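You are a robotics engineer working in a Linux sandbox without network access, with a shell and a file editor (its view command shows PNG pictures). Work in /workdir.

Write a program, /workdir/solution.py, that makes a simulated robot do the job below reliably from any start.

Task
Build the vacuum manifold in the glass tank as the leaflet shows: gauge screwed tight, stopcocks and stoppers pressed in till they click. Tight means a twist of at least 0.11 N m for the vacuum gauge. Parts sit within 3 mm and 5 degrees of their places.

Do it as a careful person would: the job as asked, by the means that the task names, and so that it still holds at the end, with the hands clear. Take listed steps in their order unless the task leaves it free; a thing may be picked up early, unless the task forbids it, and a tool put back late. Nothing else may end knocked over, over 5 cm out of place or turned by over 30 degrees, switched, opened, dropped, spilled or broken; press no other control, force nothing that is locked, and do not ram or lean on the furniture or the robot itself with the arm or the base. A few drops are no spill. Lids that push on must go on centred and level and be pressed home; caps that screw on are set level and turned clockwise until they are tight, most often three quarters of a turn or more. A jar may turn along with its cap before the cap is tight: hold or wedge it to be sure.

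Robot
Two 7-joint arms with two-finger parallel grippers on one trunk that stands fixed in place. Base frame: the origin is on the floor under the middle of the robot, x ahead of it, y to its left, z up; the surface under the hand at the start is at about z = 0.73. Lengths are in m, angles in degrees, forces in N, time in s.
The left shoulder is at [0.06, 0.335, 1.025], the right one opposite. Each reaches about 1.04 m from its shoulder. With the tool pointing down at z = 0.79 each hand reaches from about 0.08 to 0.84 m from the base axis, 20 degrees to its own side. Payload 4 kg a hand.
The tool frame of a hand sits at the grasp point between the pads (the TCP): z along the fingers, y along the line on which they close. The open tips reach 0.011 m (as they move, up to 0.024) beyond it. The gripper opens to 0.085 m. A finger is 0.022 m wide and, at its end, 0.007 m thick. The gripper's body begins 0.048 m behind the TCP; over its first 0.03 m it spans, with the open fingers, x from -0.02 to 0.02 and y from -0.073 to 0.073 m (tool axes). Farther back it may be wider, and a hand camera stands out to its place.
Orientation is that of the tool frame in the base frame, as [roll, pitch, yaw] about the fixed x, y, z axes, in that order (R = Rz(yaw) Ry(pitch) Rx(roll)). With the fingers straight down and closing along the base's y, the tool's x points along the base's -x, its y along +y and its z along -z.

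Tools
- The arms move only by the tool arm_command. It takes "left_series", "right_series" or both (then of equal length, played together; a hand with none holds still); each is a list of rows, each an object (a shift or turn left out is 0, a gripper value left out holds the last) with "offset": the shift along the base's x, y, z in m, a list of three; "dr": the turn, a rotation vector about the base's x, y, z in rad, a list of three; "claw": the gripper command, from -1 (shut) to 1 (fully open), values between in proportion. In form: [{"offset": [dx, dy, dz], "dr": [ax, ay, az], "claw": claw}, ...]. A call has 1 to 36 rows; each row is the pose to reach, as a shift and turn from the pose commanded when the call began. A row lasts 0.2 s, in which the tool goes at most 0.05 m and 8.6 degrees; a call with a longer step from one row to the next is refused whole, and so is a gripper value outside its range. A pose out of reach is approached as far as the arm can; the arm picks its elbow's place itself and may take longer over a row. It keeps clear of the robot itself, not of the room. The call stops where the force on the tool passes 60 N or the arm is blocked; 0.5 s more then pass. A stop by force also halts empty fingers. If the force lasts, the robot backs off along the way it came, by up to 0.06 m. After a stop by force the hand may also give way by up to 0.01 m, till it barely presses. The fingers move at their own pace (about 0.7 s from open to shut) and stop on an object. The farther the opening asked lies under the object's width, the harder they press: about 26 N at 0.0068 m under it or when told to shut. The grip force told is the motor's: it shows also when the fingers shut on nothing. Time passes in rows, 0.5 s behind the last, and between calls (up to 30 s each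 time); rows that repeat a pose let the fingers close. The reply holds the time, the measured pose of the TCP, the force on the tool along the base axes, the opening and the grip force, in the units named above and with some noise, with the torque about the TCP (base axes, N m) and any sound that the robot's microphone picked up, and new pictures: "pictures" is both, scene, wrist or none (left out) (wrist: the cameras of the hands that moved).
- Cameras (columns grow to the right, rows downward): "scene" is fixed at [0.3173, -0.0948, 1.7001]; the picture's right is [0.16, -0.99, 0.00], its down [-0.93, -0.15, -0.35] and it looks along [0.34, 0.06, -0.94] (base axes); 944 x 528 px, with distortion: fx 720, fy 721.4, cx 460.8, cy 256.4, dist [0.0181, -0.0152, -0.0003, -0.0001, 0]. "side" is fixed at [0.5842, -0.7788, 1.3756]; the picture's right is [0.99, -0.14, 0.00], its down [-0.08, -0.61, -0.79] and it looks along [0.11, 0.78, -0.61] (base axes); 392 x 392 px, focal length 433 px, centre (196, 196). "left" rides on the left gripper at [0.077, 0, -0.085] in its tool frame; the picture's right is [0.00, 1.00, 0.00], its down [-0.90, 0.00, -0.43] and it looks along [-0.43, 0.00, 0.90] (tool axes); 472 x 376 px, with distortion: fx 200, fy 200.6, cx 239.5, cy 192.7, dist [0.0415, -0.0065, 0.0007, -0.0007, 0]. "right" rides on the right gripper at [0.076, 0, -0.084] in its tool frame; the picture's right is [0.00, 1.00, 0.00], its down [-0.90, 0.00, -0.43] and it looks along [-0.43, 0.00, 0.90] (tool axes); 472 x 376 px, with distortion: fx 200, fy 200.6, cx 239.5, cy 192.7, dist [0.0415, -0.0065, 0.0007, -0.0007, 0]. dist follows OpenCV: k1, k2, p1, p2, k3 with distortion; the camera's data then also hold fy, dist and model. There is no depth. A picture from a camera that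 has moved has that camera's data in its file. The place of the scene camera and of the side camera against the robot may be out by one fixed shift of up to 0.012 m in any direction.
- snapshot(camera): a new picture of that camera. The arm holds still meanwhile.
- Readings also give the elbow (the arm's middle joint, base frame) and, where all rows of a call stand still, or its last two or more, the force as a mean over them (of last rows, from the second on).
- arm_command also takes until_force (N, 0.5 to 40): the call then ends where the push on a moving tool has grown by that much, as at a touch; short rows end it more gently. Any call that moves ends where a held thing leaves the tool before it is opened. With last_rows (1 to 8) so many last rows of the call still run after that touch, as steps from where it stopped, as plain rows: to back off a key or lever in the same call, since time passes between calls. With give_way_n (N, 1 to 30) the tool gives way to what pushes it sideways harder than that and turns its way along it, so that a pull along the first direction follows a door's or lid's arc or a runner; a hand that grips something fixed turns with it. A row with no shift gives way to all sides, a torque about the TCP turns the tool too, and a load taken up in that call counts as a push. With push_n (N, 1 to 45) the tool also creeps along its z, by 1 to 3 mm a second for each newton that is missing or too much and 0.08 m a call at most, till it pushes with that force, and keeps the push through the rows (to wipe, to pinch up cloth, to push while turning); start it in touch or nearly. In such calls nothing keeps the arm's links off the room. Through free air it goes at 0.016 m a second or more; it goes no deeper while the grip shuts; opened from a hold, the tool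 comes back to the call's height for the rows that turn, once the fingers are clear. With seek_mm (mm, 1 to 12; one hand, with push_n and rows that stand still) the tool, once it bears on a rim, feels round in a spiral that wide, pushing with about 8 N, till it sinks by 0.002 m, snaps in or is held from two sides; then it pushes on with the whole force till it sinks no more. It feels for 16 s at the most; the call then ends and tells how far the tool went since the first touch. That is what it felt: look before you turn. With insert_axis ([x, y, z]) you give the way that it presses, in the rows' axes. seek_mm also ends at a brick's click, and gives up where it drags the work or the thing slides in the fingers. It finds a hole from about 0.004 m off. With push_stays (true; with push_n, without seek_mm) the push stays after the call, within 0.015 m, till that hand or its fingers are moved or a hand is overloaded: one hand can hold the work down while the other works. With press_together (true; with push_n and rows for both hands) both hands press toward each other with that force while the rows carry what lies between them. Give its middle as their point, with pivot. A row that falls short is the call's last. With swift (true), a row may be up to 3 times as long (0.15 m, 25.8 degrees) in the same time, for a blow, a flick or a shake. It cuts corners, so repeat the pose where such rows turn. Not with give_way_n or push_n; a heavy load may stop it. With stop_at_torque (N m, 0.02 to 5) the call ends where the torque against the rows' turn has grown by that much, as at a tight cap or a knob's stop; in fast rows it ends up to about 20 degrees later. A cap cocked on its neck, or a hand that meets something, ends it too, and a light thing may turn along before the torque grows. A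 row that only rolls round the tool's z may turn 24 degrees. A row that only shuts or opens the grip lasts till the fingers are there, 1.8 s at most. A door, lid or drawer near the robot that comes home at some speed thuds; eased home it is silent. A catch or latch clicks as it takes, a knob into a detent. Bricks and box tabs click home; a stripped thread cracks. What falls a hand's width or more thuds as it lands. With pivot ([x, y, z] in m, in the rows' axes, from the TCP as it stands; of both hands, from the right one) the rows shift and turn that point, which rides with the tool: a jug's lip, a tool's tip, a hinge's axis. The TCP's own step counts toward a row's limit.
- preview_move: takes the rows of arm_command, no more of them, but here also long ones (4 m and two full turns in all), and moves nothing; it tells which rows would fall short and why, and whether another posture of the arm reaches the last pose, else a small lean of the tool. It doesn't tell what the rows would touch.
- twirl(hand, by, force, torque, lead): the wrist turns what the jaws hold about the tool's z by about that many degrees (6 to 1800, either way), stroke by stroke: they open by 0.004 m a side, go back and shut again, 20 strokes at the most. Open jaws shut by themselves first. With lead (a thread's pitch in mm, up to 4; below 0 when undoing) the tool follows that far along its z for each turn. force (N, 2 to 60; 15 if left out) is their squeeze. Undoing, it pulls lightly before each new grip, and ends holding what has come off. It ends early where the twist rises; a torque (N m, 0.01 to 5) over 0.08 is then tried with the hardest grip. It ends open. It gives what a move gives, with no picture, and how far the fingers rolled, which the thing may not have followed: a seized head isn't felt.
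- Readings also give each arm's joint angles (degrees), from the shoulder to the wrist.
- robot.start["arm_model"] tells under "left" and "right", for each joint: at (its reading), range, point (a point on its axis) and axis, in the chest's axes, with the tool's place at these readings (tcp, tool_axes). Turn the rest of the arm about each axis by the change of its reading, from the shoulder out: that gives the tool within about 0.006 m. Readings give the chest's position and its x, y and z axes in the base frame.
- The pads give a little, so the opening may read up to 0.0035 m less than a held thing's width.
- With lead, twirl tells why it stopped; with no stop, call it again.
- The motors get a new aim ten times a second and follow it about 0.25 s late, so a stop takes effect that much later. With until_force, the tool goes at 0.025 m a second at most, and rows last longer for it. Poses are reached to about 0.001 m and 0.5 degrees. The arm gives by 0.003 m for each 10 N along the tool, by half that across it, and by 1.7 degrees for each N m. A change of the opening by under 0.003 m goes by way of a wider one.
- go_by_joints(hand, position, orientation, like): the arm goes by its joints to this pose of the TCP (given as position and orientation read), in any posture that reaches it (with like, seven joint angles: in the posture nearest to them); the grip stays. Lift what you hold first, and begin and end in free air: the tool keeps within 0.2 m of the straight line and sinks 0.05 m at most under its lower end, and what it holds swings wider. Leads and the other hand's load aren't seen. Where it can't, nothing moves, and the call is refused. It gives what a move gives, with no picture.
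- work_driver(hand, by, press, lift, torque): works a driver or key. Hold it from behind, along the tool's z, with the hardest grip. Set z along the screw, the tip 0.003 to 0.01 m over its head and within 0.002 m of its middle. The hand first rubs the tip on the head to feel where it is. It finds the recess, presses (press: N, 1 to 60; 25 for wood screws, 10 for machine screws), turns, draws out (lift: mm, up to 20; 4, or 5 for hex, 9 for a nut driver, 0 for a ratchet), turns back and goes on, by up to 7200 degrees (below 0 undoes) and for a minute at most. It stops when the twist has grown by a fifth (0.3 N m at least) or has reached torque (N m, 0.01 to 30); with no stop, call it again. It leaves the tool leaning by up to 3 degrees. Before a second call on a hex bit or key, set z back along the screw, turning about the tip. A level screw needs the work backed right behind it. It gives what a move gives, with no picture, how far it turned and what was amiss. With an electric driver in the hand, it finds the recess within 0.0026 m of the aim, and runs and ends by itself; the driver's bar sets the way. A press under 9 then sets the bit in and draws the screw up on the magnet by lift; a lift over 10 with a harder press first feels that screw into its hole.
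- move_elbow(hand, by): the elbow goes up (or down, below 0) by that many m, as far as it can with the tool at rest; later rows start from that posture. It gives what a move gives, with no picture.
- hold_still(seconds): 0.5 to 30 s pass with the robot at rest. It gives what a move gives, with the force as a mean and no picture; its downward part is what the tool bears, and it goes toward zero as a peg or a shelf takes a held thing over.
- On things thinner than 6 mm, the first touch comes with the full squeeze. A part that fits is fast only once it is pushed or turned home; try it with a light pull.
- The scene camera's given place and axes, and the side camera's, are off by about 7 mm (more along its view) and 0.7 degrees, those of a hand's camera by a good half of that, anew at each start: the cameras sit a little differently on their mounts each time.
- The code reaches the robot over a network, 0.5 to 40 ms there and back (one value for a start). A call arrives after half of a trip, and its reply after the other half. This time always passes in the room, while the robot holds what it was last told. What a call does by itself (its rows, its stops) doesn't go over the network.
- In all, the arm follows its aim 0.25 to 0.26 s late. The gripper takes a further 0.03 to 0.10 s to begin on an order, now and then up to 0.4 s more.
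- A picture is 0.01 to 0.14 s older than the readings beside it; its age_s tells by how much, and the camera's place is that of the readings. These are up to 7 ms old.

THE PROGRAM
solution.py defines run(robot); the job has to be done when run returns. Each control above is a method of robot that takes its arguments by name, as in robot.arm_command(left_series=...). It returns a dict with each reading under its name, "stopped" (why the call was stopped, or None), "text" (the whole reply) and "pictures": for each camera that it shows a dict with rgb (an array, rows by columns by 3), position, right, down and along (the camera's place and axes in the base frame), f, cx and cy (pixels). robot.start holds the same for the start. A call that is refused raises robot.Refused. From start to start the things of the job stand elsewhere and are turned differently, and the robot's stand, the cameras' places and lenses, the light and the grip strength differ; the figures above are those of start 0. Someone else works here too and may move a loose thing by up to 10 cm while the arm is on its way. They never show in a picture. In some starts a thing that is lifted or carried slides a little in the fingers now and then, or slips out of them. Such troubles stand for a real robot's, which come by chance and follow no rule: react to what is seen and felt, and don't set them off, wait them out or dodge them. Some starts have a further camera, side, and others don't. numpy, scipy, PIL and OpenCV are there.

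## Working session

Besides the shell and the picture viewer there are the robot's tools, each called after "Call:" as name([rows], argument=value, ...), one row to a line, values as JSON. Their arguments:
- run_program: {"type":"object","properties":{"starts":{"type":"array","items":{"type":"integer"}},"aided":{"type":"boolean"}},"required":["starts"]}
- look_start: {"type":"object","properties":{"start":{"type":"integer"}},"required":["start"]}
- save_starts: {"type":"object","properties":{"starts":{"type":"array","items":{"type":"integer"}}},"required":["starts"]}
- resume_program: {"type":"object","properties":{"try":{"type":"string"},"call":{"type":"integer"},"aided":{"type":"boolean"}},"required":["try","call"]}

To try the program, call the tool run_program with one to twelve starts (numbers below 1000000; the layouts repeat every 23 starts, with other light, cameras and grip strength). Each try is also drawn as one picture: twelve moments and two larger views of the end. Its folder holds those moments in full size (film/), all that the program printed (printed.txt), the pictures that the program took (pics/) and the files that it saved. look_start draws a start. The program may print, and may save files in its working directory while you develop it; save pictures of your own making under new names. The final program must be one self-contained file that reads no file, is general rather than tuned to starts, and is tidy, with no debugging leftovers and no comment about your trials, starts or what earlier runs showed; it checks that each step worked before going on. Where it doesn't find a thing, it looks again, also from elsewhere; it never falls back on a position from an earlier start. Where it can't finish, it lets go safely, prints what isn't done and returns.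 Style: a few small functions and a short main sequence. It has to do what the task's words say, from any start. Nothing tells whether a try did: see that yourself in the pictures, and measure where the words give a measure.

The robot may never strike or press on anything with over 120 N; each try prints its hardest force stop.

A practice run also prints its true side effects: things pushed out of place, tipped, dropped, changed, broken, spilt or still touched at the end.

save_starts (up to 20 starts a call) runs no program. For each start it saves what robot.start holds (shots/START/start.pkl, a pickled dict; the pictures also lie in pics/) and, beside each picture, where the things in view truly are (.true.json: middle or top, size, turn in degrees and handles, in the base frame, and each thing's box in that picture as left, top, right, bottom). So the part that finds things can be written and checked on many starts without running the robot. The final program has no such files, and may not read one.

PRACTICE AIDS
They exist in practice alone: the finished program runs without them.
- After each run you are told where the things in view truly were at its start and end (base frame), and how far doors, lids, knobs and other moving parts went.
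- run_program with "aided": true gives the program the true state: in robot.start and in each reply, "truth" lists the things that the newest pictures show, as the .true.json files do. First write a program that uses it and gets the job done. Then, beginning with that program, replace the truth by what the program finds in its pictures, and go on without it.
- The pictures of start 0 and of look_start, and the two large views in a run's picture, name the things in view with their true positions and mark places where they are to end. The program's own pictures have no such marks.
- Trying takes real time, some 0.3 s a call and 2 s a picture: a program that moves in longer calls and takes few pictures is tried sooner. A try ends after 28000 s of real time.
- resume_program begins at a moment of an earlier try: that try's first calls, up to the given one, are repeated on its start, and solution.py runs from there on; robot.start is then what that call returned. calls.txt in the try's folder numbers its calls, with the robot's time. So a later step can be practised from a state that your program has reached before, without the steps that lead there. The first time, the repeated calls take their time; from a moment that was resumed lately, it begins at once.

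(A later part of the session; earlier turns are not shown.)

Call:
run_program(starts=[148,149,150,151,152,153,154,155,156,157])

```text
start 148: the program ran to its end; ended at 978 s after 618 calls; force stops 0; side effects: none; picture: runs/051_start148/film.png
truly, at the start (base frame, m): manifold tank middle [0.621, 0.089, 0.778], turned 88.0 degrees; collecting rack middle [0.519, 0.336, 0.77], turned -167.0 degrees; tank gasket middle [0.522, 0.073, 0.735], turned -91.0 degrees; manifold cover middle [0.52, -0.145, 0.739], turned -90.0 degrees; collecting tube middle [0.657, 0.367, 0.771], turned -93.0 degrees; orange cartridge middle [0.5, 0.244, 0.765], turned 98.0 degrees; collecting tube middle [0.655, 0.331, 0.771], turned -93.0 degrees; green cartridge middle [0.752, 0.067, 0.765], turned -131.0 degrees; collecting tube middle [0.654, 0.295, 0.771], turned -93.0 degrees; purple cartridge middle [0.734, 0.186, 0.765], turned -158.0 degrees; collecting tube middle [0.652, 0.259, 0.771], turned -93.0 degrees; yellow cartridge middle [0.817, 0.34, 0.765], turned -101.0 degrees; vacuum gauge middle [0.721, 0.129, 0.75], turned -133.0 degrees; stopcock middle [0.452, -0.02, 0.746], turned -161.0 degrees; cartridge stopper middle [0.453, -0.116, 0.739], turned -110.0 degrees; stopcock middle [0.583, -0.097, 0.746], turned 157.0 degrees
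truly, at the end (base frame, m): manifold tank middle [0.621, 0.089, 0.778], turned 88.0 degrees; collecting rack middle [0.621, 0.089, 0.782], turned -93.0 degrees; tank gasket middle [0.621, 0.089, 0.825], turned -92.0 degrees; manifold cover middle [0.62, 0.089, 0.835], turned -92.0 degrees; collecting tube middle [0.619, 0.048, 0.783], turned -3.0 degrees; orange cartridge middle [0.617, 0.015, 0.893], turned -175.0 degrees; collecting tube middle [0.623, 0.129, 0.783], turned -2.0 degrees; green cartridge middle [0.619, 0.048, 0.893], turned 167.0 degrees; collecting tube middle [0.624, 0.162, 0.783], turned -93.0 degrees; purple cartridge middle [0.622, 0.129, 0.893], turned -69.0 degrees; collecting tube middle [0.617, 0.016, 0.783], turned -94.0 degrees; yellow cartridge middle [0.623, 0.161, 0.893], turned 166.0 degrees; vacuum gauge middle [0.62, 0.089, 0.856], turned -151.0 degrees; stopcock middle [0.621, 0.048, 0.852], turned 87.0 degrees; cartridge stopper middle [0.617, 0.015, 0.931], turned 83.0 degrees; stopcock middle [0.62, 0.015, 0.852], turned 88.0 degrees

start 149: the program ran to its end; ended at 1048 s after 692 calls; force stops 0; side effects: none; picture: runs/051_start149/film.png
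truly, at the start (base frame, m): manifold tank middle [0.655, 0.027, 0.778], turned -90.0 degrees; collecting rack middle [0.498, 0.255, 0.77], turned 70.0 degrees; tank gasket middle [0.52, 0.027, 0.735], turned -90.0 degrees; manifold cover middle [0.506, -0.186, 0.739], turned -90.0 degrees; collecting tube middle [0.64, 0.322, 0.771], turned -88.0 degrees; orange cartridge middle [0.762, 0.303, 0.765], turned -59.0 degrees; collecting tube middle [0.641, 0.286, 0.771], turned -88.0 degrees; green cartridge middle [0.604, 0.166, 0.765], turned -79.0 degrees; collecting tube middle [0.642, 0.25, 0.771], turned -88.0 degrees; purple cartridge middle [0.75, 0.026, 0.765], turned 18.0 degrees; collecting tube middle [0.643, 0.214, 0.771], turned -88.0 degrees; yellow cartridge middle [0.58, 0.108, 0.765], turned 53.0 degrees; vacuum gauge middle [0.75, -0.058, 0.75], turned -75.0 degrees; stopcock middle [0.438, -0.08, 0.746], turned -52.0 degrees; cartridge stopper middle [0.755, 0.102, 0.739], turned -151.0 degrees; stopcock middle [0.571, -0.21, 0.746], turned -27.0 degrees
truly, at the end (base frame, m): manifold tank middle [0.655, 0.027, 0.778], turned -90.0 degrees; collecting rack middle [0.656, 0.027, 0.782], turned -90.0 degrees; tank gasket middle [0.656, 0.027, 0.825], turned -90.0 degrees; manifold cover middle [0.656, 0.028, 0.835], turned 90.0 degrees; collecting tube middle [0.657, -0.047, 0.783], turned 90.0 degrees; orange cartridge middle [0.655, 0.101, 0.893], turned -59.0 degrees; collecting tube middle [0.657, -0.013, 0.783], turned 180.0 degrees; green cartridge middle [0.656, 0.068, 0.893], turned -78.0 degrees; collecting tube middle [0.656, 0.066, 0.783], turned -1.0 degrees; purple cartridge middle [0.656, -0.013, 0.893], turned -57.0 degrees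; collecting tube middle [0.656, 0.1, 0.783], turned -89.0 degrees; yellow cartridge middle [0.656, -0.045, 0.893], turned 127.0 degrees; vacuum gauge middle [0.656, 0.028, 0.856], turned -45.0 degrees; stopcock middle [0.653, 0.101, 0.852], turned -89.0 degrees; cartridge stopper middle [0.655, 0.101, 0.931], turned -31.0 degrees; stopcock middle [0.653, -0.012, 0.852], turned -88.0 degrees

start 150: the program ran to its end; ended at 1046 s after 640 calls; force stops 0; side effects: none; picture: runs/051_start150/film.png
truly, at the start (base frame, m): manifold tank middle [0.633, 0.034, 0.778], turned 85.0 degrees; collecting rack middle [0.522, 0.273, 0.77], turned 91.0 degrees; tank gasket middle [0.52, 0.027, 0.735], turned -90.0 degrees; manifold cover middle [0.524, -0.256, 0.739], turned -59.0 degrees; collecting tube middle [0.652, 0.306, 0.771], turned -90.0 degrees; orange cartridge middle [0.588, 0.233, 0.765], turned 91.0 degrees; collecting tube middle [0.652, 0.27, 0.771], turned -90.0 degrees; green cartridge middle [0.835, 0.284, 0.765], turned 32.0 degrees; collecting tube middle [0.652, 0.234, 0.771], turned -90.0 degrees; purple cartridge middle [0.454, 0.278, 0.765], turned -41.0 degrees; collecting tube middle [0.652, 0.198, 0.771], turned -90.0 degrees; yellow cartridge middle [0.738, 0.148, 0.765], turned 12.0 degrees; vacuum gauge middle [0.841, -0.235, 0.75], turned -1.0 degrees; stopcock middle [0.728, -0.086, 0.746], turned -135.0 degrees; cartridge stopper middle [0.454, -0.043, 0.739], turned 119.0 degrees; stopcock middle [0.461, 0.027, 0.746], turned -167.0 degrees
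truly, at the end (base frame, m): manifold tank middle [0.633, 0.034, 0.778], turned 85.0 degrees; collecting rack middle [0.633, 0.035, 0.782], turned 85.0 degrees; tank gasket middle [0.633, 0.035, 0.825], turned -96.0 degrees; manifold cover middle [0.633, 0.035, 0.835], turned -96.0 degrees; collecting tube middle [0.637, 0.075, 0.783], turned -5.0 degrees; orange cartridge middle [0.626, -0.037, 0.893], turned 174.0 degrees; collecting tube middle [0.629, -0.005, 0.783], turned -5.0 degrees; green cartridge middle [0.63, -0.004, 0.893], turned -48.0 degrees; collecting tube middle [0.64, 0.108, 0.783], turned -112.0 degrees; purple cartridge middle [0.638, 0.075, 0.893], turned -60.0 degrees; collecting tube middle [0.626, -0.038, 0.783], turned -95.0 degrees; yellow cartridge middle [0.641, 0.108, 0.893], turned 96.0 degrees; vacuum gauge middle [0.633, 0.035, 0.856], turned -57.0 degrees; stopcock middle [0.644, 0.108, 0.852], turned 85.0 degrees; cartridge stopper middle [0.63, -0.004, 0.931], turned -159.0 degrees; stopcock middle [0.632, -0.005, 0.852], turned 83.0 degrees

start 151: the program ran to its end; ended at 974 s after 607 calls; force stops 0; side effects: none; picture: runs/051_start151/film.png
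truly, at the start (base frame, m): manifold tank middle [0.63, 0.008, 0.778], turned -94.0 degrees; collecting rack middle [0.511, 0.249, 0.77], turned -90.0 degrees; tank gasket middle [0.51, 0.043, 0.735], turned -91.0 degrees; manifold cover middle [0.52, -0.195, 0.739], turned -90.0 degrees; collecting tube middle [0.662, 0.323, 0.771], turned -88.0 degrees; orange cartridge middle [0.76, 0.161, 0.765], turned -25.0 degrees; collecting tube middle [0.663, 0.287, 0.771], turned -88.0 degrees; green cartridge middle [0.58, 0.278, 0.765], turned -155.0 degrees; collecting tube middle [0.665, 0.251, 0.771], turned -88.0 degrees; purple cartridge middle [0.459, 0.211, 0.765], turned 115.0 degrees; collecting tube middle [0.666, 0.216, 0.771], turned -88.0 degrees; yellow cartridge middle [0.619, 0.16, 0.765], turned 26.0 degrees; vacuum gauge middle [0.749, 0.032, 0.75], turned -24.0 degrees; stopcock middle [0.826, -0.272, 0.746], turned 20.0 degrees; cartridge stopper middle [0.437, 0.057, 0.739], turned 68.0 degrees; stopcock middle [0.728, -0.031, 0.746], turned -155.0 degrees
truly, at the end (base frame, m): manifold tank middle [0.63, 0.008, 0.778], turned -94.0 degrees; collecting rack middle [0.631, 0.006, 0.782], turned 86.0 degrees; tank gasket middle [0.63, 0.008, 0.825], turned -94.0 degrees; manifold cover middle [0.63, 0.009, 0.835], turned 86.0 degrees; collecting tube middle [0.625, -0.066, 0.783], turned 85.0 degrees; orange cartridge middle [0.636, 0.082, 0.893], turned -89.0 degrees; collecting tube middle [0.636, 0.079, 0.783], turned -95.0 degrees; green cartridge middle [0.633, 0.049, 0.893], turned -114.0 degrees; collecting tube middle [0.627, -0.034, 0.783], turned 174.0 degrees; purple cartridge middle [0.627, -0.031, 0.893], turned -132.0 degrees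; collecting tube middle [0.634, 0.047, 0.783], turned -3.0 degrees; yellow cartridge middle [0.625, -0.064, 0.893], turned 67.0 degrees; vacuum gauge middle [0.63, 0.009, 0.856], turned -88.0 degrees; stopcock middle [0.622, -0.064, 0.852], turned -95.0 degrees; cartridge stopper middle [0.636, 0.082, 0.931], turned -176.0 degrees; stopcock middle [0.624, -0.031, 0.852], turned -98.0 degrees

start 152: the program ran to its end; ended at 1210 s after 724 calls; force stops 0; side effects: none; picture: runs/051_start152/film.png
truly, at the start (base frame, m): manifold tank middle [0.656, -0.022, 0.778], turned -90.0 degrees; collecting rack middle [0.488, 0.203, 0.77], turned -86.0 degrees; tank gasket middle [0.52, -0.023, 0.735], turned -90.0 degrees; manifold cover middle [0.543, -0.305, 0.739], turned -114.0 degrees; collecting tube middle [0.668, 0.239, 0.771], turned -91.0 degrees; orange cartridge middle [0.604, 0.136, 0.765], turned 143.0 degrees; collecting tube middle [0.667, 0.203, 0.771], turned -91.0 degrees; green cartridge middle [0.561, 0.127, 0.765], turned -36.0 degrees; collecting tube middle [0.666, 0.167, 0.771], turned -91.0 degrees; purple cartridge middle [0.752, 0.006, 0.765], turned 99.0 degrees; collecting tube middle [0.665, 0.131, 0.771], turned -91.0 degrees; yellow cartridge middle [0.576, 0.031, 0.765], turned -145.0 degrees; vacuum gauge middle [0.803, -0.318, 0.75], turned -107.0 degrees; stopcock middle [0.78, -0.265, 0.746], turned 28.0 degrees; cartridge stopper middle [0.46, -0.133, 0.739], turned 64.0 degrees; stopcock middle [0.765, -0.214, 0.736], turned 66.0 degrees
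truly, at the end (base frame, m): manifold tank middle [0.656, -0.022, 0.778], turned -90.0 degrees; collecting rack middle [0.656, -0.023, 0.782], turned 90.0 degrees; tank gasket middle [0.655, -0.022, 0.825], turned 89.0 degrees; manifold cover middle [0.655, -0.023, 0.835], turned 89.0 degrees; collecting tube middle [0.656, -0.063, 0.783], turned 179.0 degrees; orange cartridge middle [0.656, 0.05, 0.893], turned 83.0 degrees; collecting tube middle [0.656, 0.018, 0.783], turned 179.0 degrees; green cartridge middle [0.655, 0.017, 0.893], turned 23.0 degrees; collecting tube middle [0.657, 0.05, 0.783], turned 89.0 degrees; purple cartridge middle [0.654, -0.063, 0.893], turned 7.0 degrees; collecting tube middle [0.655, -0.096, 0.783], turned -46.0 degrees; yellow cartridge middle [0.655, -0.096, 0.893], turned 125.0 degrees; vacuum gauge middle [0.655, -0.023, 0.856], turned -62.0 degrees; stopcock middle [0.652, -0.063, 0.852], turned -90.0 degrees; cartridge stopper middle [0.655, 0.017, 0.931], turned 78.0 degrees; stopcock middle [0.652, -0.096, 0.852], turned -90.0 degrees

start 153: the program ran to its end; ended at 2671 s after 1658 calls; force stops 0; side effects: vm stopper3 on the floor; picture: runs/051_start153/film.png
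truly, at the start (base frame, m): manifold tank middle [0.661, 0.074, 0.778], turned -90.0 degrees; collecting rack middle [0.516, 0.37, 0.77], turned 171.0 degrees; tank gasket middle [0.52, 0.077, 0.735], turned -90.0 degrees; manifold cover middle [0.53, -0.176, 0.739], turned -113.0 degrees; collecting tube middle [0.652, 0.356, 0.771], turned -90.0 degrees; orange cartridge middle [0.752, 0.196, 0.765], turned 148.0 degrees; collecting tube middle [0.652, 0.32, 0.771], turned -90.0 degrees; green cartridge middle [0.535, 0.205, 0.765], turned 140.0 degrees; collecting tube middle [0.652, 0.284, 0.771], turned -90.0 degrees; purple cartridge middle [0.569, -0.046, 0.765], turned 95.0 degrees; collecting tube middle [0.652, 0.248, 0.771], turned -90.0 degrees; yellow cartridge middle [0.564, 0.294, 0.765], turned 146.0 degrees; vacuum gauge middle [0.75, -0.076, 0.75], turned -149.0 degrees; stopcock middle [0.653, -0.065, 0.746], turned -67.0 degrees; cartridge stopper middle [0.579, -0.007, 0.739], turned 13.0 degrees; stopcock middle [0.462, 0.095, 0.746], turned -140.0 degrees
truly, at the end (base frame, m): manifold tank middle [0.661, 0.074, 0.778], turned -90.0 degrees; collecting rack middle [0.661, 0.074, 0.782], turned -90.0 degrees; tank gasket middle [0.661, 0.074, 0.825], turned 90.0 degrees; manifold cover middle [0.66, 0.073, 0.835], turned -90.0 degrees; collecting tube middle [0.661, 0.114, 0.783], turned -161.0 degrees; orange cartridge middle [0.661, 0.146, 0.893], turned 58.0 degrees; collecting tube middle [0.662, 0.034, 0.783], turned -179.0 degrees; green cartridge middle [0.66, 0.113, 0.893], turned -175.0 degrees; collecting tube middle [0.662, 0.0, 0.783], turned 66.0 degrees; purple cartridge middle [0.66, 0.033, 0.893], turned -160.0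 degrees; collecting tube middle [0.662, 0.147, 0.783], turned -90.0 degrees; yellow cartridge middle [0.66, 0.0, 0.893], turned -154.0 degrees; vacuum gauge middle [0.66, 0.073, 0.856], turned -115.0 degrees; stopcock middle [0.657, 0.0, 0.852], turned -90.0 degrees; cartridge stopper middle [0.66, 0.113, 0.931], turned -78.0 degrees; stopcock middle [0.658, 0.146, 0.852], turned -90.0 degrees
Not finished: no stopper was found. Not done: stopper

start 154: the program ran to its end; ended at 1026 s after 635 calls; force stops 0; side effects: none; picture: runs/051_start154/film.png
truly, at the start (base frame, m): manifold tank middle [0.661, 0.062, 0.778], turned -85.0 degrees; collecting rack middle [0.524, 0.286, 0.77], turned 81.0 degrees; tank gasket middle [0.538, 0.076, 0.735], turned -82.0 degrees; manifold cover middle [0.504, -0.155, 0.739], turned -95.0 degrees; collecting tube middle [0.637, 0.337, 0.771], turned -95.0 degrees; orange cartridge middle [0.757, 0.11, 0.765], turned 37.0 degrees; collecting tube middle [0.634, 0.301, 0.771], turned -95.0 degrees; green cartridge middle [0.763, 0.356, 0.765], turned 127.0 degrees; collecting tube middle [0.631, 0.265, 0.771], turned -95.0 degrees; purple cartridge middle [0.457, 0.328, 0.765], turned -98.0 degrees; collecting tube middle [0.628, 0.229, 0.771], turned -95.0 degrees; yellow cartridge middle [0.455, 0.145, 0.765], turned -75.0 degrees; vacuum gauge middle [0.855, -0.196, 0.75], turned 177.0 degrees; stopcock middle [0.584, -0.141, 0.746], turned 138.0 degrees; cartridge stopper middle [0.46, 0.019, 0.739], turned -93.0 degrees; stopcock middle [0.46, -0.019, 0.746], turned -63.0 degrees
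truly, at the end (base frame, m): manifold tank middle [0.661, 0.062, 0.778], turned -85.0 degrees; collecting rack middle [0.661, 0.06, 0.782], turned -85.0 degrees; tank gasket middle [0.66, 0.061, 0.825], turned 95.0 degrees; manifold cover middle [0.66, 0.061, 0.835], turned -85.0 degrees; collecting tube middle [0.664, 0.02, 0.783], turned -175.0 degrees; orange cartridge middle [0.654, 0.133, 0.893], turned -18.0 degrees; collecting tube middle [0.667, -0.012, 0.783], turned 95.0 degrees; green cartridge middle [0.657, 0.101, 0.893], turned -168.0 degrees; collecting tube middle [0.657, 0.101, 0.783], turned -14.0 degrees; purple cartridge middle [0.664, 0.021, 0.893], turned 12.0 degrees; collecting tube middle [0.655, 0.133, 0.783], turned -85.0 degrees; yellow cartridge middle [0.666, -0.012, 0.893], turned 20.0 degrees; vacuum gauge middle [0.66, 0.061, 0.856], turned 152.0 degrees; stopcock middle [0.654, 0.1, 0.852], turned -86.0 degrees; cartridge stopper middle [0.654, 0.133, 0.931], turned -178.0 degrees; stopcock middle [0.651, 0.133, 0.852], turned -85.0 degrees

start 155: the program ran to its end; ended at 1234 s after 765 calls; force stops 0; side effects: none; picture: runs/051_start155/film.png
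truly, at the start (base frame, m): manifold tank middle [0.657, 0.04, 0.778], turned -94.0 degrees; collecting rack middle [0.553, 0.236, 0.77], turned -90.0 degrees; tank gasket middle [0.52, 0.027, 0.735], turned -90.0 degrees; manifold cover middle [0.524, -0.226, 0.739], turned 132.0 degrees; collecting tube middle [0.652, 0.306, 0.771], turned -90.0 degrees; orange cartridge middle [0.626, 0.349, 0.765], turned 104.0 degrees; collecting tube middle [0.652, 0.27, 0.771], turned -90.0 degrees; green cartridge middle [0.754, 0.277, 0.765], turned -97.0 degrees; collecting tube middle [0.652, 0.234, 0.771], turned -90.0 degrees; purple cartridge middle [0.844, 0.291, 0.765], turned 49.0 degrees; collecting tube middle [0.652, 0.198, 0.771], turned -90.0 degrees; yellow cartridge middle [0.497, 0.247, 0.765], turned 122.0 degrees; vacuum gauge middle [0.786, -0.233, 0.75], turned 107.0 degrees; stopcock middle [0.589, -0.106, 0.746], turned 67.0 degrees; cartridge stopper middle [0.564, 0.007, 0.739], turned -34.0 degrees; stopcock middle [0.761, -0.145, 0.746], turned 140.0 degrees
truly, at the end (base frame, m): manifold tank middle [0.657, 0.04, 0.778], turned -94.0 degrees; collecting rack middle [0.658, 0.039, 0.782], turned 86.0 degrees; tank gasket middle [0.657, 0.041, 0.825], turned -94.0 degrees; manifold cover middle [0.657, 0.041, 0.835], turned 86.0 degrees; collecting tube middle [0.66, 0.079, 0.783], turned -4.0 degrees; orange cartridge middle [0.663, 0.113, 0.893], turned 70.0 degrees; collecting tube middle [0.656, -0.001, 0.783], turned 177.0 degrees; green cartridge middle [0.66, 0.08, 0.893], turned -41.0 degrees; collecting tube middle [0.654, -0.034, 0.783], turned 87.0 degrees; purple cartridge middle [0.654, 0.001, 0.893], turned 0.0 degrees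; collecting tube middle [0.663, 0.112, 0.783], turned 86.0 degrees; yellow cartridge middle [0.652, -0.032, 0.893], turned -167.0 degrees; vacuum gauge middle [0.657, 0.041, 0.856], turned 103.0 degrees; stopcock middle [0.658, 0.081, 0.852], turned -96.0 degrees; cartridge stopper middle [0.654, 0.001, 0.931], turned -23.0 degrees; stopcock middle [0.649, -0.032, 0.852], turned -96.0 degrees

start 156: the program ran to its end; ended at 1067 s after 665 calls; force stops 0; side effects: none; picture: runs/051_start156/film.png
truly, at the start (base frame, m): manifold tank middle [0.667, 0.011, 0.778], turned -90.0 degrees; collecting rack middle [0.519, 0.235, 0.77], turned -106.0 degrees; tank gasket middle [0.511, 0.035, 0.735], turned -90.0 degrees; manifold cover middle [0.495, -0.238, 0.739], turned -110.0 degrees; collecting tube middle [0.644, 0.27, 0.771], turned -71.0 degrees; orange cartridge middle [0.723, 0.361, 0.765], turned 91.0 degrees; collecting tube middle [0.655, 0.236, 0.771], turned -71.0 degrees; green cartridge middle [0.434, 0.215, 0.765], turned -116.0 degrees; collecting tube middle [0.667, 0.202, 0.771], turned -71.0 degrees; purple cartridge middle [0.84, 0.329, 0.765], turned -73.0 degrees; collecting tube middle [0.679, 0.168, 0.771], turned -71.0 degrees; yellow cartridge middle [0.547, 0.353, 0.765], turned 107.0 degrees; vacuum gauge middle [0.736, -0.285, 0.75], turned 3.0 degrees; stopcock middle [0.487, -0.103, 0.746], turned -62.0 degrees; cartridge stopper middle [0.598, -0.239, 0.739], turned 178.0 degrees; stopcock middle [0.451, -0.013, 0.746], turned -99.0 degrees
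truly, at the end (base frame, m): manifold tank middle [0.667, 0.011, 0.778], turned -90.0 degrees; collecting rack middle [0.666, 0.011, 0.782], turned 90.0 degrees; tank gasket middle [0.667, 0.011, 0.825], turned 90.0 degrees; manifold cover middle [0.667, 0.012, 0.835], turned 90.0 degrees; collecting tube middle [0.666, 0.052, 0.783], turned -113.0 degrees; orange cartridge middle [0.667, 0.085, 0.893], turned 30.0 degrees; collecting tube middle [0.666, -0.061, 0.783], turned -89.0 degrees; green cartridge middle [0.667, 0.052, 0.893], turned -72.0 degrees; collecting tube middle [0.665, 0.084, 0.783], turned 89.0 degrees; purple cartridge middle [0.666, -0.028, 0.893], turned -88.0 degrees; collecting tube middle [0.666, -0.03, 0.783], turned -18.0 degrees; yellow cartridge middle [0.667, -0.061, 0.893], turned -14.0 degrees; vacuum gauge middle [0.667, 0.012, 0.856], turned 77.0 degrees; stopcock middle [0.664, 0.085, 0.852], turned -90.0 degrees; cartridge stopper middle [0.666, -0.028, 0.931], turned -153.0 degrees; stopcock middle [0.664, 0.052, 0.852], turned -91.0 degrees

start 157: the program ran to its end; ended at 1239 s after 736 calls; force stops 0; side effects: none; picture: runs/051_start157/film.png
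truly, at the start (base frame, m): manifold tank middle [0.655, 0.027, 0.778], turned -90.0 degrees; collecting rack middle [0.508, 0.235, 0.77], turned -176.0 degrees; tank gasket middle [0.546, 0.034, 0.735], turned -86.0 degrees; manifold cover middle [0.516, -0.194, 0.739], turned -89.0 degrees; collecting tube middle [0.652, 0.306, 0.771], turned -90.0 degrees; orange cartridge middle [0.828, 0.281, 0.765], turned 22.0 degrees; collecting tube middle [0.652, 0.27, 0.771], turned -90.0 degrees; green cartridge middle [0.776, 0.33, 0.765], turned 91.0 degrees; collecting tube middle [0.652, 0.234, 0.771], turned -90.0 degrees; purple cartridge middle [0.741, 0.132, 0.739], turned -167.0 degrees; collecting tube middle [0.652, 0.198, 0.771], turned -90.0 degrees; yellow cartridge middle [0.751, 0.076, 0.765], turned -98.0 degrees; vacuum gauge middle [0.557, -0.01, 0.75], turned -102.0 degrees; stopcock middle [0.731, -0.018, 0.746], turned -80.0 degrees; cartridge stopper middle [0.583, -0.162, 0.739], turned 20.0 degrees; stopcock middle [0.71, 0.118, 0.74], turned -76.0 degrees
truly, at the end (base frame, m): manifold tank middle [0.655, 0.027, 0.778], turned -90.0 degrees; collecting rack middle [0.654, 0.028, 0.782], turned 90.0 degrees; tank gasket middle [0.655, 0.027, 0.825], turned -90.0 degrees; manifold cover middle [0.654, 0.027, 0.835], turned 90.0 degrees; collecting tube middle [0.654, 0.067, 0.783], turned 0.0 degrees; orange cartridge middle [0.655, 0.1, 0.893], turned -23.0 degrees; collecting tube middle [0.654, -0.012, 0.783], turned -180.0 degrees; green cartridge middle [0.655, 0.067, 0.893], turned 17.0 degrees; collecting tube middle [0.654, -0.045, 0.783], turned 89.0 degrees; purple cartridge middle [0.654, -0.013, 0.893], turned -159.0 degrees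; collecting tube middle [0.655, 0.101, 0.783], turned -67.0 degrees; yellow cartridge middle [0.654, -0.046, 0.893], turned -143.0 degrees; vacuum gauge middle [0.654, 0.027, 0.856], turned 108.0 degrees; stopcock middle [0.657, -0.012, 0.852], turned 118.0 degrees; cartridge stopper middle [0.655, 0.067, 0.931], turned -25.0 degrees; stopcock middle [0.651, -0.046, 0.852], turned -89.0 degrees
```

```bash
cd /workdir; ls runs | tail -30; wc -l src/*; ls runs/051_start157 runs/051_start153; cat runs/051_start157/printed.txt runs/051_start153/printed.txt
```

```text
048_start117
048_start119
048_start121
048_start123
048_start128
048_start130
048_start131
048_start132
048_start137
049_start117
050_start138
050_start139
050_start140
050_start141
050_start142
050_start143
050_start144
050_start145
050_start146
050_start147
051_start148
051_start149
051_start150
051_start151
051_start152
051_start153
051_start154
051_start155
051_start156
051_start157
    94 src/a_head.py
   284 src/b_model.py
   202 src/c_view.py
   286 src/d_find.py
    94 src/e_room.py
   212 src/f_arm.py
   239 src/g_look.py
   211 src/h_plan.py
   284 src/i_act.py
   246 src/j_job.py
  2152 total
runs/051_start153:
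calls.txt
film
film.png
pics
printed.txt
solution.py

runs/051_start157:
calls.txt
film
film.png
pics
printed.txt
solution.py
Not finished: no stopper was found. Not done: stopper
```

```bash
cd /workdir; cat src/j_job.py
```

```text
# ---------------------------------------------------------------- the job

def leaflet_seats(tank):
    """The seats of all parts, in the leaflet's order."""
    rack = Seat('rack', tank, frame(Z * 12), 84)
    tubes = [Seat('tube', rack, frame((x, 0, 4)), 42, 11) for x in sorted(PORTS, key=abs, reverse=True)]
    gasket = Seat('gasket', tank, frame(Z * 90), 6, 6)
    cover = Seat('cover', gasket, frame(Z * 6), 5)
    stopcocks = [Seat('stopcock', cover, frame((x, 0, 9)), 9) for x in PORTS]
    cartridges = [Seat(colour, cover, frame((x, 0, 32)), 10) for colour, x in zip(CARTRIDGES, PORTS)]
    stoppers = [Seat('stopper', below, frame(Z * 63), 7) for below in cartridges]
    return [rack, *tubes, gasket, cover, Seat('gauge', cover, frame(Z * 13), 5), *stopcocks, *cartridges, *stoppers]


def feasible(bench, thing, move):
    arm, start = move.arm, thing.pose @ move.grasp
    end, relief = shifted(move.seat.goal, Z * move.seat.drop) @ move.spin @ move.grasp, bench.relief(arm)
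    bench.park(*[other for other in bench.arms if other is not arm])
    return arm.manages(np.r_[arm.route(start, relief), arm.route(end, relief, start)])


def best_move(bench, things, seat, later=(), direct=True):
    """One of the things and the first move that takes it toward the seat, or to a rest if direct is false."""
    planners = [Planner(bench, thing, later) for thing in things]
    for detours in (0, 1, 2, 3)[not direct:1 + 3 * things[0].shape.small]:
        options = [(planner.thing, move) for planner in planners for move in
                   itertools.islice(planner.moves(seat, detours, direct) if detours < 3 else planner.pinches(), 5)]
        for thing, move in sorted(options, key=lambda option: option[1].cost):
            if (move.cost < 12 + 12 * detours or detours > 1 or not thing.shape.small) and feasible(bench, thing, move):
                log('MOVE', thing.kind, thing.middle, round(tilt(thing.pose)), move.arm.hand + 'PINCH%d' % move.width * (detours == 3), round(move.cost, 1), 'lean', round(180 - tilt(move.grasp)), 'open', move.opening, move.release, 'to', 'seat' if move.seat is seat else (move.seat.base and move.seat.base.kind, move.seat.goal[:3, 3], round(tilt(move.seat.goal))))
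                return thing, move
    return things[0], None


def verify(bench, seats, views):
    """The parts in these seats as they are seen. One that does not show there is looked for elsewhere."""
    def amiss(seat):
        return not (seen[seat].score > 0.35 and norm(gap(seat.goal, seen[seat].pose)[0]) < 3)

    seen = {seat: bench.refit(seat.thing, views) for seat in seats}
    for seat in seats:
        if amiss(seat) or not seen[seat].exact:
            shape = seat.thing.shape
            lever = shape.skin[shape.colours == 'red'][::2] * [1, 1.1, 1]
            points = lever if len(lever) else shape.edges[::6, 0] + Z
            views = bench.look_over(apply(seat.goal, points), 1.5, 170, views=views)
            seen[seat] = bench.refit(seat.thing, views)
        log('   placed', seat.kind, round(seen[seat].score, 2), seen[seat].exact, *gap(seat.goal, seen[seat].pose), tdiff(seen[seat]))
        if amiss(seat) and seen[seat].score < 0.45:
            part = seat.thing
            if seen[seat].score < 0.2:
                seat.vacate()
            bench.look_for([part])
            if seat.thing:
                print(f'Not sure: a {seat.kind} does not show clearly in its place, nor anywhere else.')
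    return list(seen.values())


def make_sure(bench, move, clicks):
    """See that the part just fitted sits right and that nothing has popped out; else press or turn it again."""
    arm, seat, part = move.arm, move.seat, move.seat.thing
    for allowed in (2.5, 2.5, 3.5, 4, 4.5):
        seen, = verify(bench, [seat], [arm.view()])
        askew = part.kind == 'stopcock' and seen.exact and norm(gap(seen.pose, seat.goal)[1]) > allowed
        if not seat.thing or not askew and arm.clicks >= clicks:
            return
        part.pose = seen.pose
        others = itertools.islice(Planner(bench, part).moves(seat, 0), 8 * (part.kind == 'stopcock'))
        same = move._replace(grasp=move.spin @ move.grasp, opening=move.release)
        again = next((other for other in others if other.arm is arm and feasible(bench, part, other)), same)
        reseat(bench, again, clicks)
    print(f'Not done: a {part.kind} is not squarely clicked in.')


def carry(bench, thing, move):
    """Take the thing to the move's seat; if it will not go in, put it back."""
    arm, seat = move.arm, move.seat
    take(bench, thing, move)
    origin, clicks = Seat(thing.kind, None, thing.pose, sunk(thing, bench.things), final=False), arm.clicks
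    arm.rise(origin.depth + 20)
    for attempt in range(4 if seat.base else 1):
        try:
            place(bench, move)
            break
        except Trouble as trouble:
            log('TROUBLE', trouble)
            if not arm.load:
                raise
            bench.look_for(trouble.doubted or [bench.the('tank') if seat.final else seat.footing] * (attempt == 1))
    else:
        bench.blocked.append(seat.goal[:3, 3])
        place(bench, move._replace(seat=origin, spin=frame(), release=move.opening))
        raise Trouble(f'the {thing.kind} did not go in', thing)
    bench.confirmed.clear()
    if seat.final and seat.kind != 'tube':
        make_sure(bench, move, clicks + (seat.kind in CLICKS))
    elif not seat.final and (tilt(seat.goal) > 1 or not bench.refit(thing, [arm.view()]).score > 0.5):
        bench.inspect(thing)


def set_aside(bench, thing, seats):
    """Move a small part to where it is in nobody's way and can be fetched in its turn."""
    seat = next(seat for seat in seats if seat.kind == thing.kind and not seat.thing)
    later = [Thing(s.kind, s.goal) for s in seats[:seats.index(seat)] if not s.thing]
    same = sorted((t for t in bench.loose() if t.kind == thing.kind), key=lambda t: norm(t.middle - thing.middle))
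    thing, move = best_move(bench, same[:1], seat, later, False) if same else (thing, None)
    if not move:
        raise Trouble(f'there is no way to move the {thing.kind} aside', thing)
    carry(bench, thing, move)


def hemmed_in(bench, thing, seats):
    """Whether the part will be much harder to grip in its turn, with the manifold half built, than it is now."""
    last = max(i for i, seat in enumerate(seats) if seat.kind == thing.kind)
    earlier = [Thing(seat.kind, seat.goal) for seat in seats[:last]]
    gone = {t.kind for t in earlier} - {thing.kind}
    planner = Planner(bench, thing)
    then = Relief([t for t in planner.others if t.kind not in gone] + earlier, bench.wall)
    return np.min(planner.own + planner.table(thing.pose, then)) > np.clip(planner.pickups.min() + 2, 5.5, 20)


def overhanging(bench, thing):
    """The small parts that reach over a large one."""
    inner = apply(thing.pose, thing.shape.skin - thing.shape.normals * 1.5)
    return [other for other in bench.loose() if other is not thing and other.shape.small and not thing.shape.small
            and norm(other.middle - thing.middle) < 130 and Relief([other], 0).depth(inner, 0) > 0]


def neighbours(bench, thing, within=70):
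    """The small parts round a thing, the nearest first."""
    away = {other: KDTree(thing.skin).query(other.middle)[0] for other in bench.loose()
            if other is not thing and other.shape.small and other.kind != 'tube'}
    return sorted((other for other in away if away[other] < within), key=away.get)


def endangered(bench, thing, move):
    """The standing parts, easy to take away, that a thing may topple as it swings round in a slanting grip."""
    return [other for other in neighbours(bench, thing, 45) if move.width > GRIPS[thing.kind].width + 8
            and tilt(other.pose) < 1 and Planner(bench, other).pickups.min() < 8]


def advance(bench, seat, seats):
    """Make one move toward filling the seat."""
    things = [thing for thing in bench.loose() if thing.kind == seat.kind]
    if not things:
        raise Trouble(f'no {seat.kind} was found')
    thing, obstacles = things[0], overhanging(bench, things[0])
    if not obstacles:
        thing, move = best_move(bench, things, seat)
        obstacles = endangered(bench, thing, move) if move else neighbours(bench, thing)
        if move and not obstacles:
            return carry(bench, thing, move)
    if not obstacles:
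        raise Trouble(f'there is no way to take the {seat.kind} to its place', thing)
    set_aside(bench, obstacles[0], seats)


def fill(bench, seat, seats):
    if seat.kind == 'gauge':
        bench.look_for()
    for _ in range(8):
        if not seat.thing:
            advance(bench, seat, seats)
    if not seat.thing:
        raise Trouble(f'the {seat.kind} did not reach its place')
    if seat.kind == 'gauge' and not seat.done:
        screw_in(bench, seat.thing)
        seat.offset = shifted(seat.offset, -Z * THREAD)
        seat.thing.pose = seat.goal
    seat.done = True


def persist(bench, step, *arguments, tries=9):
    """Try a step till it works, looking after each trouble for what may have moved."""
    trouble = None
    for _ in range(tries):
        try:
            if trouble:
                bench.look_for(trouble.doubted)
            return step(bench, *arguments)
        except Trouble as error:
            trouble = error
            log('TROUBLE', trouble)
            free_hands(bench)
    raise trouble


def free_hands(bench):
    """Set down gently whatever a hand still holds."""
    for arm in bench.arms:
        with contextlib.suppress(Trouble):
            if arm.load and arm.load.seat:
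                let_go(arm, arm.opening + 15, 45)
            elif arm.load:
                spot = next(Planner(bench, arm.load).free_spots(1), arm.load.middle)
                bench.travel(arm, shifted(arm.pose, spot - arm.load.middle + Z * 100))
                arm.unload()


def clear_the_way(bench, seats):
    """Set aside the small parts that the growing manifold would hem in, the easiest first."""
    parts = [thing for thing in bench.loose()
             if thing.shape.small and thing.kind != 'tube' and hemmed_in(bench, thing, seats)]
    for thing in sorted(parts, key=lambda part: Planner(bench, part).pickups.min()):
        with contextlib.suppress(Trouble):
            persist(bench, set_aside, thing, seats, tries=4)
    bench.stirred = False


def last_look(bench, seats):
    tops = [seat for seat in seats if seat.kind == 'stopper' and seat.thing]
    verify(bench, tops, bench.look_over(np.concatenate([seat.thing.skin[::9] + Z for seat in tops]), 1, 200))


def assemble(bench, seats):
    """Fill the seats in their order, look over the finished manifold, and fit again what has come off."""
    for _ in range(3):
        for seat in seats:
            if bench.stirred:
                clear_the_way(bench, seats)
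            if not (seat.thing and seat.done):
                persist(bench, fill, seat, seats)
        persist(bench, last_look, seats, tries=2)
        if all(seat.thing for seat in seats):
            return
    raise Trouble('a stopper did not stay in')


def run(robot):
    bench, seats = Bench(robot), []
    try:
        persist(bench, Bench.survey, tries=2)
        if not bench.the('tank'):
            raise Trouble('the tank was not found')
        seats = leaflet_seats(bench.the('tank'))
        assemble(bench, seats)
    except Exception as trouble:
        log(traceback.format_exc())
        free_hands(bench)
        undone = [seat.kind for seat in seats if not (seat.thing and seat.done)]
        print(f'Not finished: {trouble}. Not done:', ', '.join(undone) or ('the last check' if seats else 'all'))
    for arm in bench.arms:
        with contextlib.suppress(Trouble):
            bench.park(arm)
```

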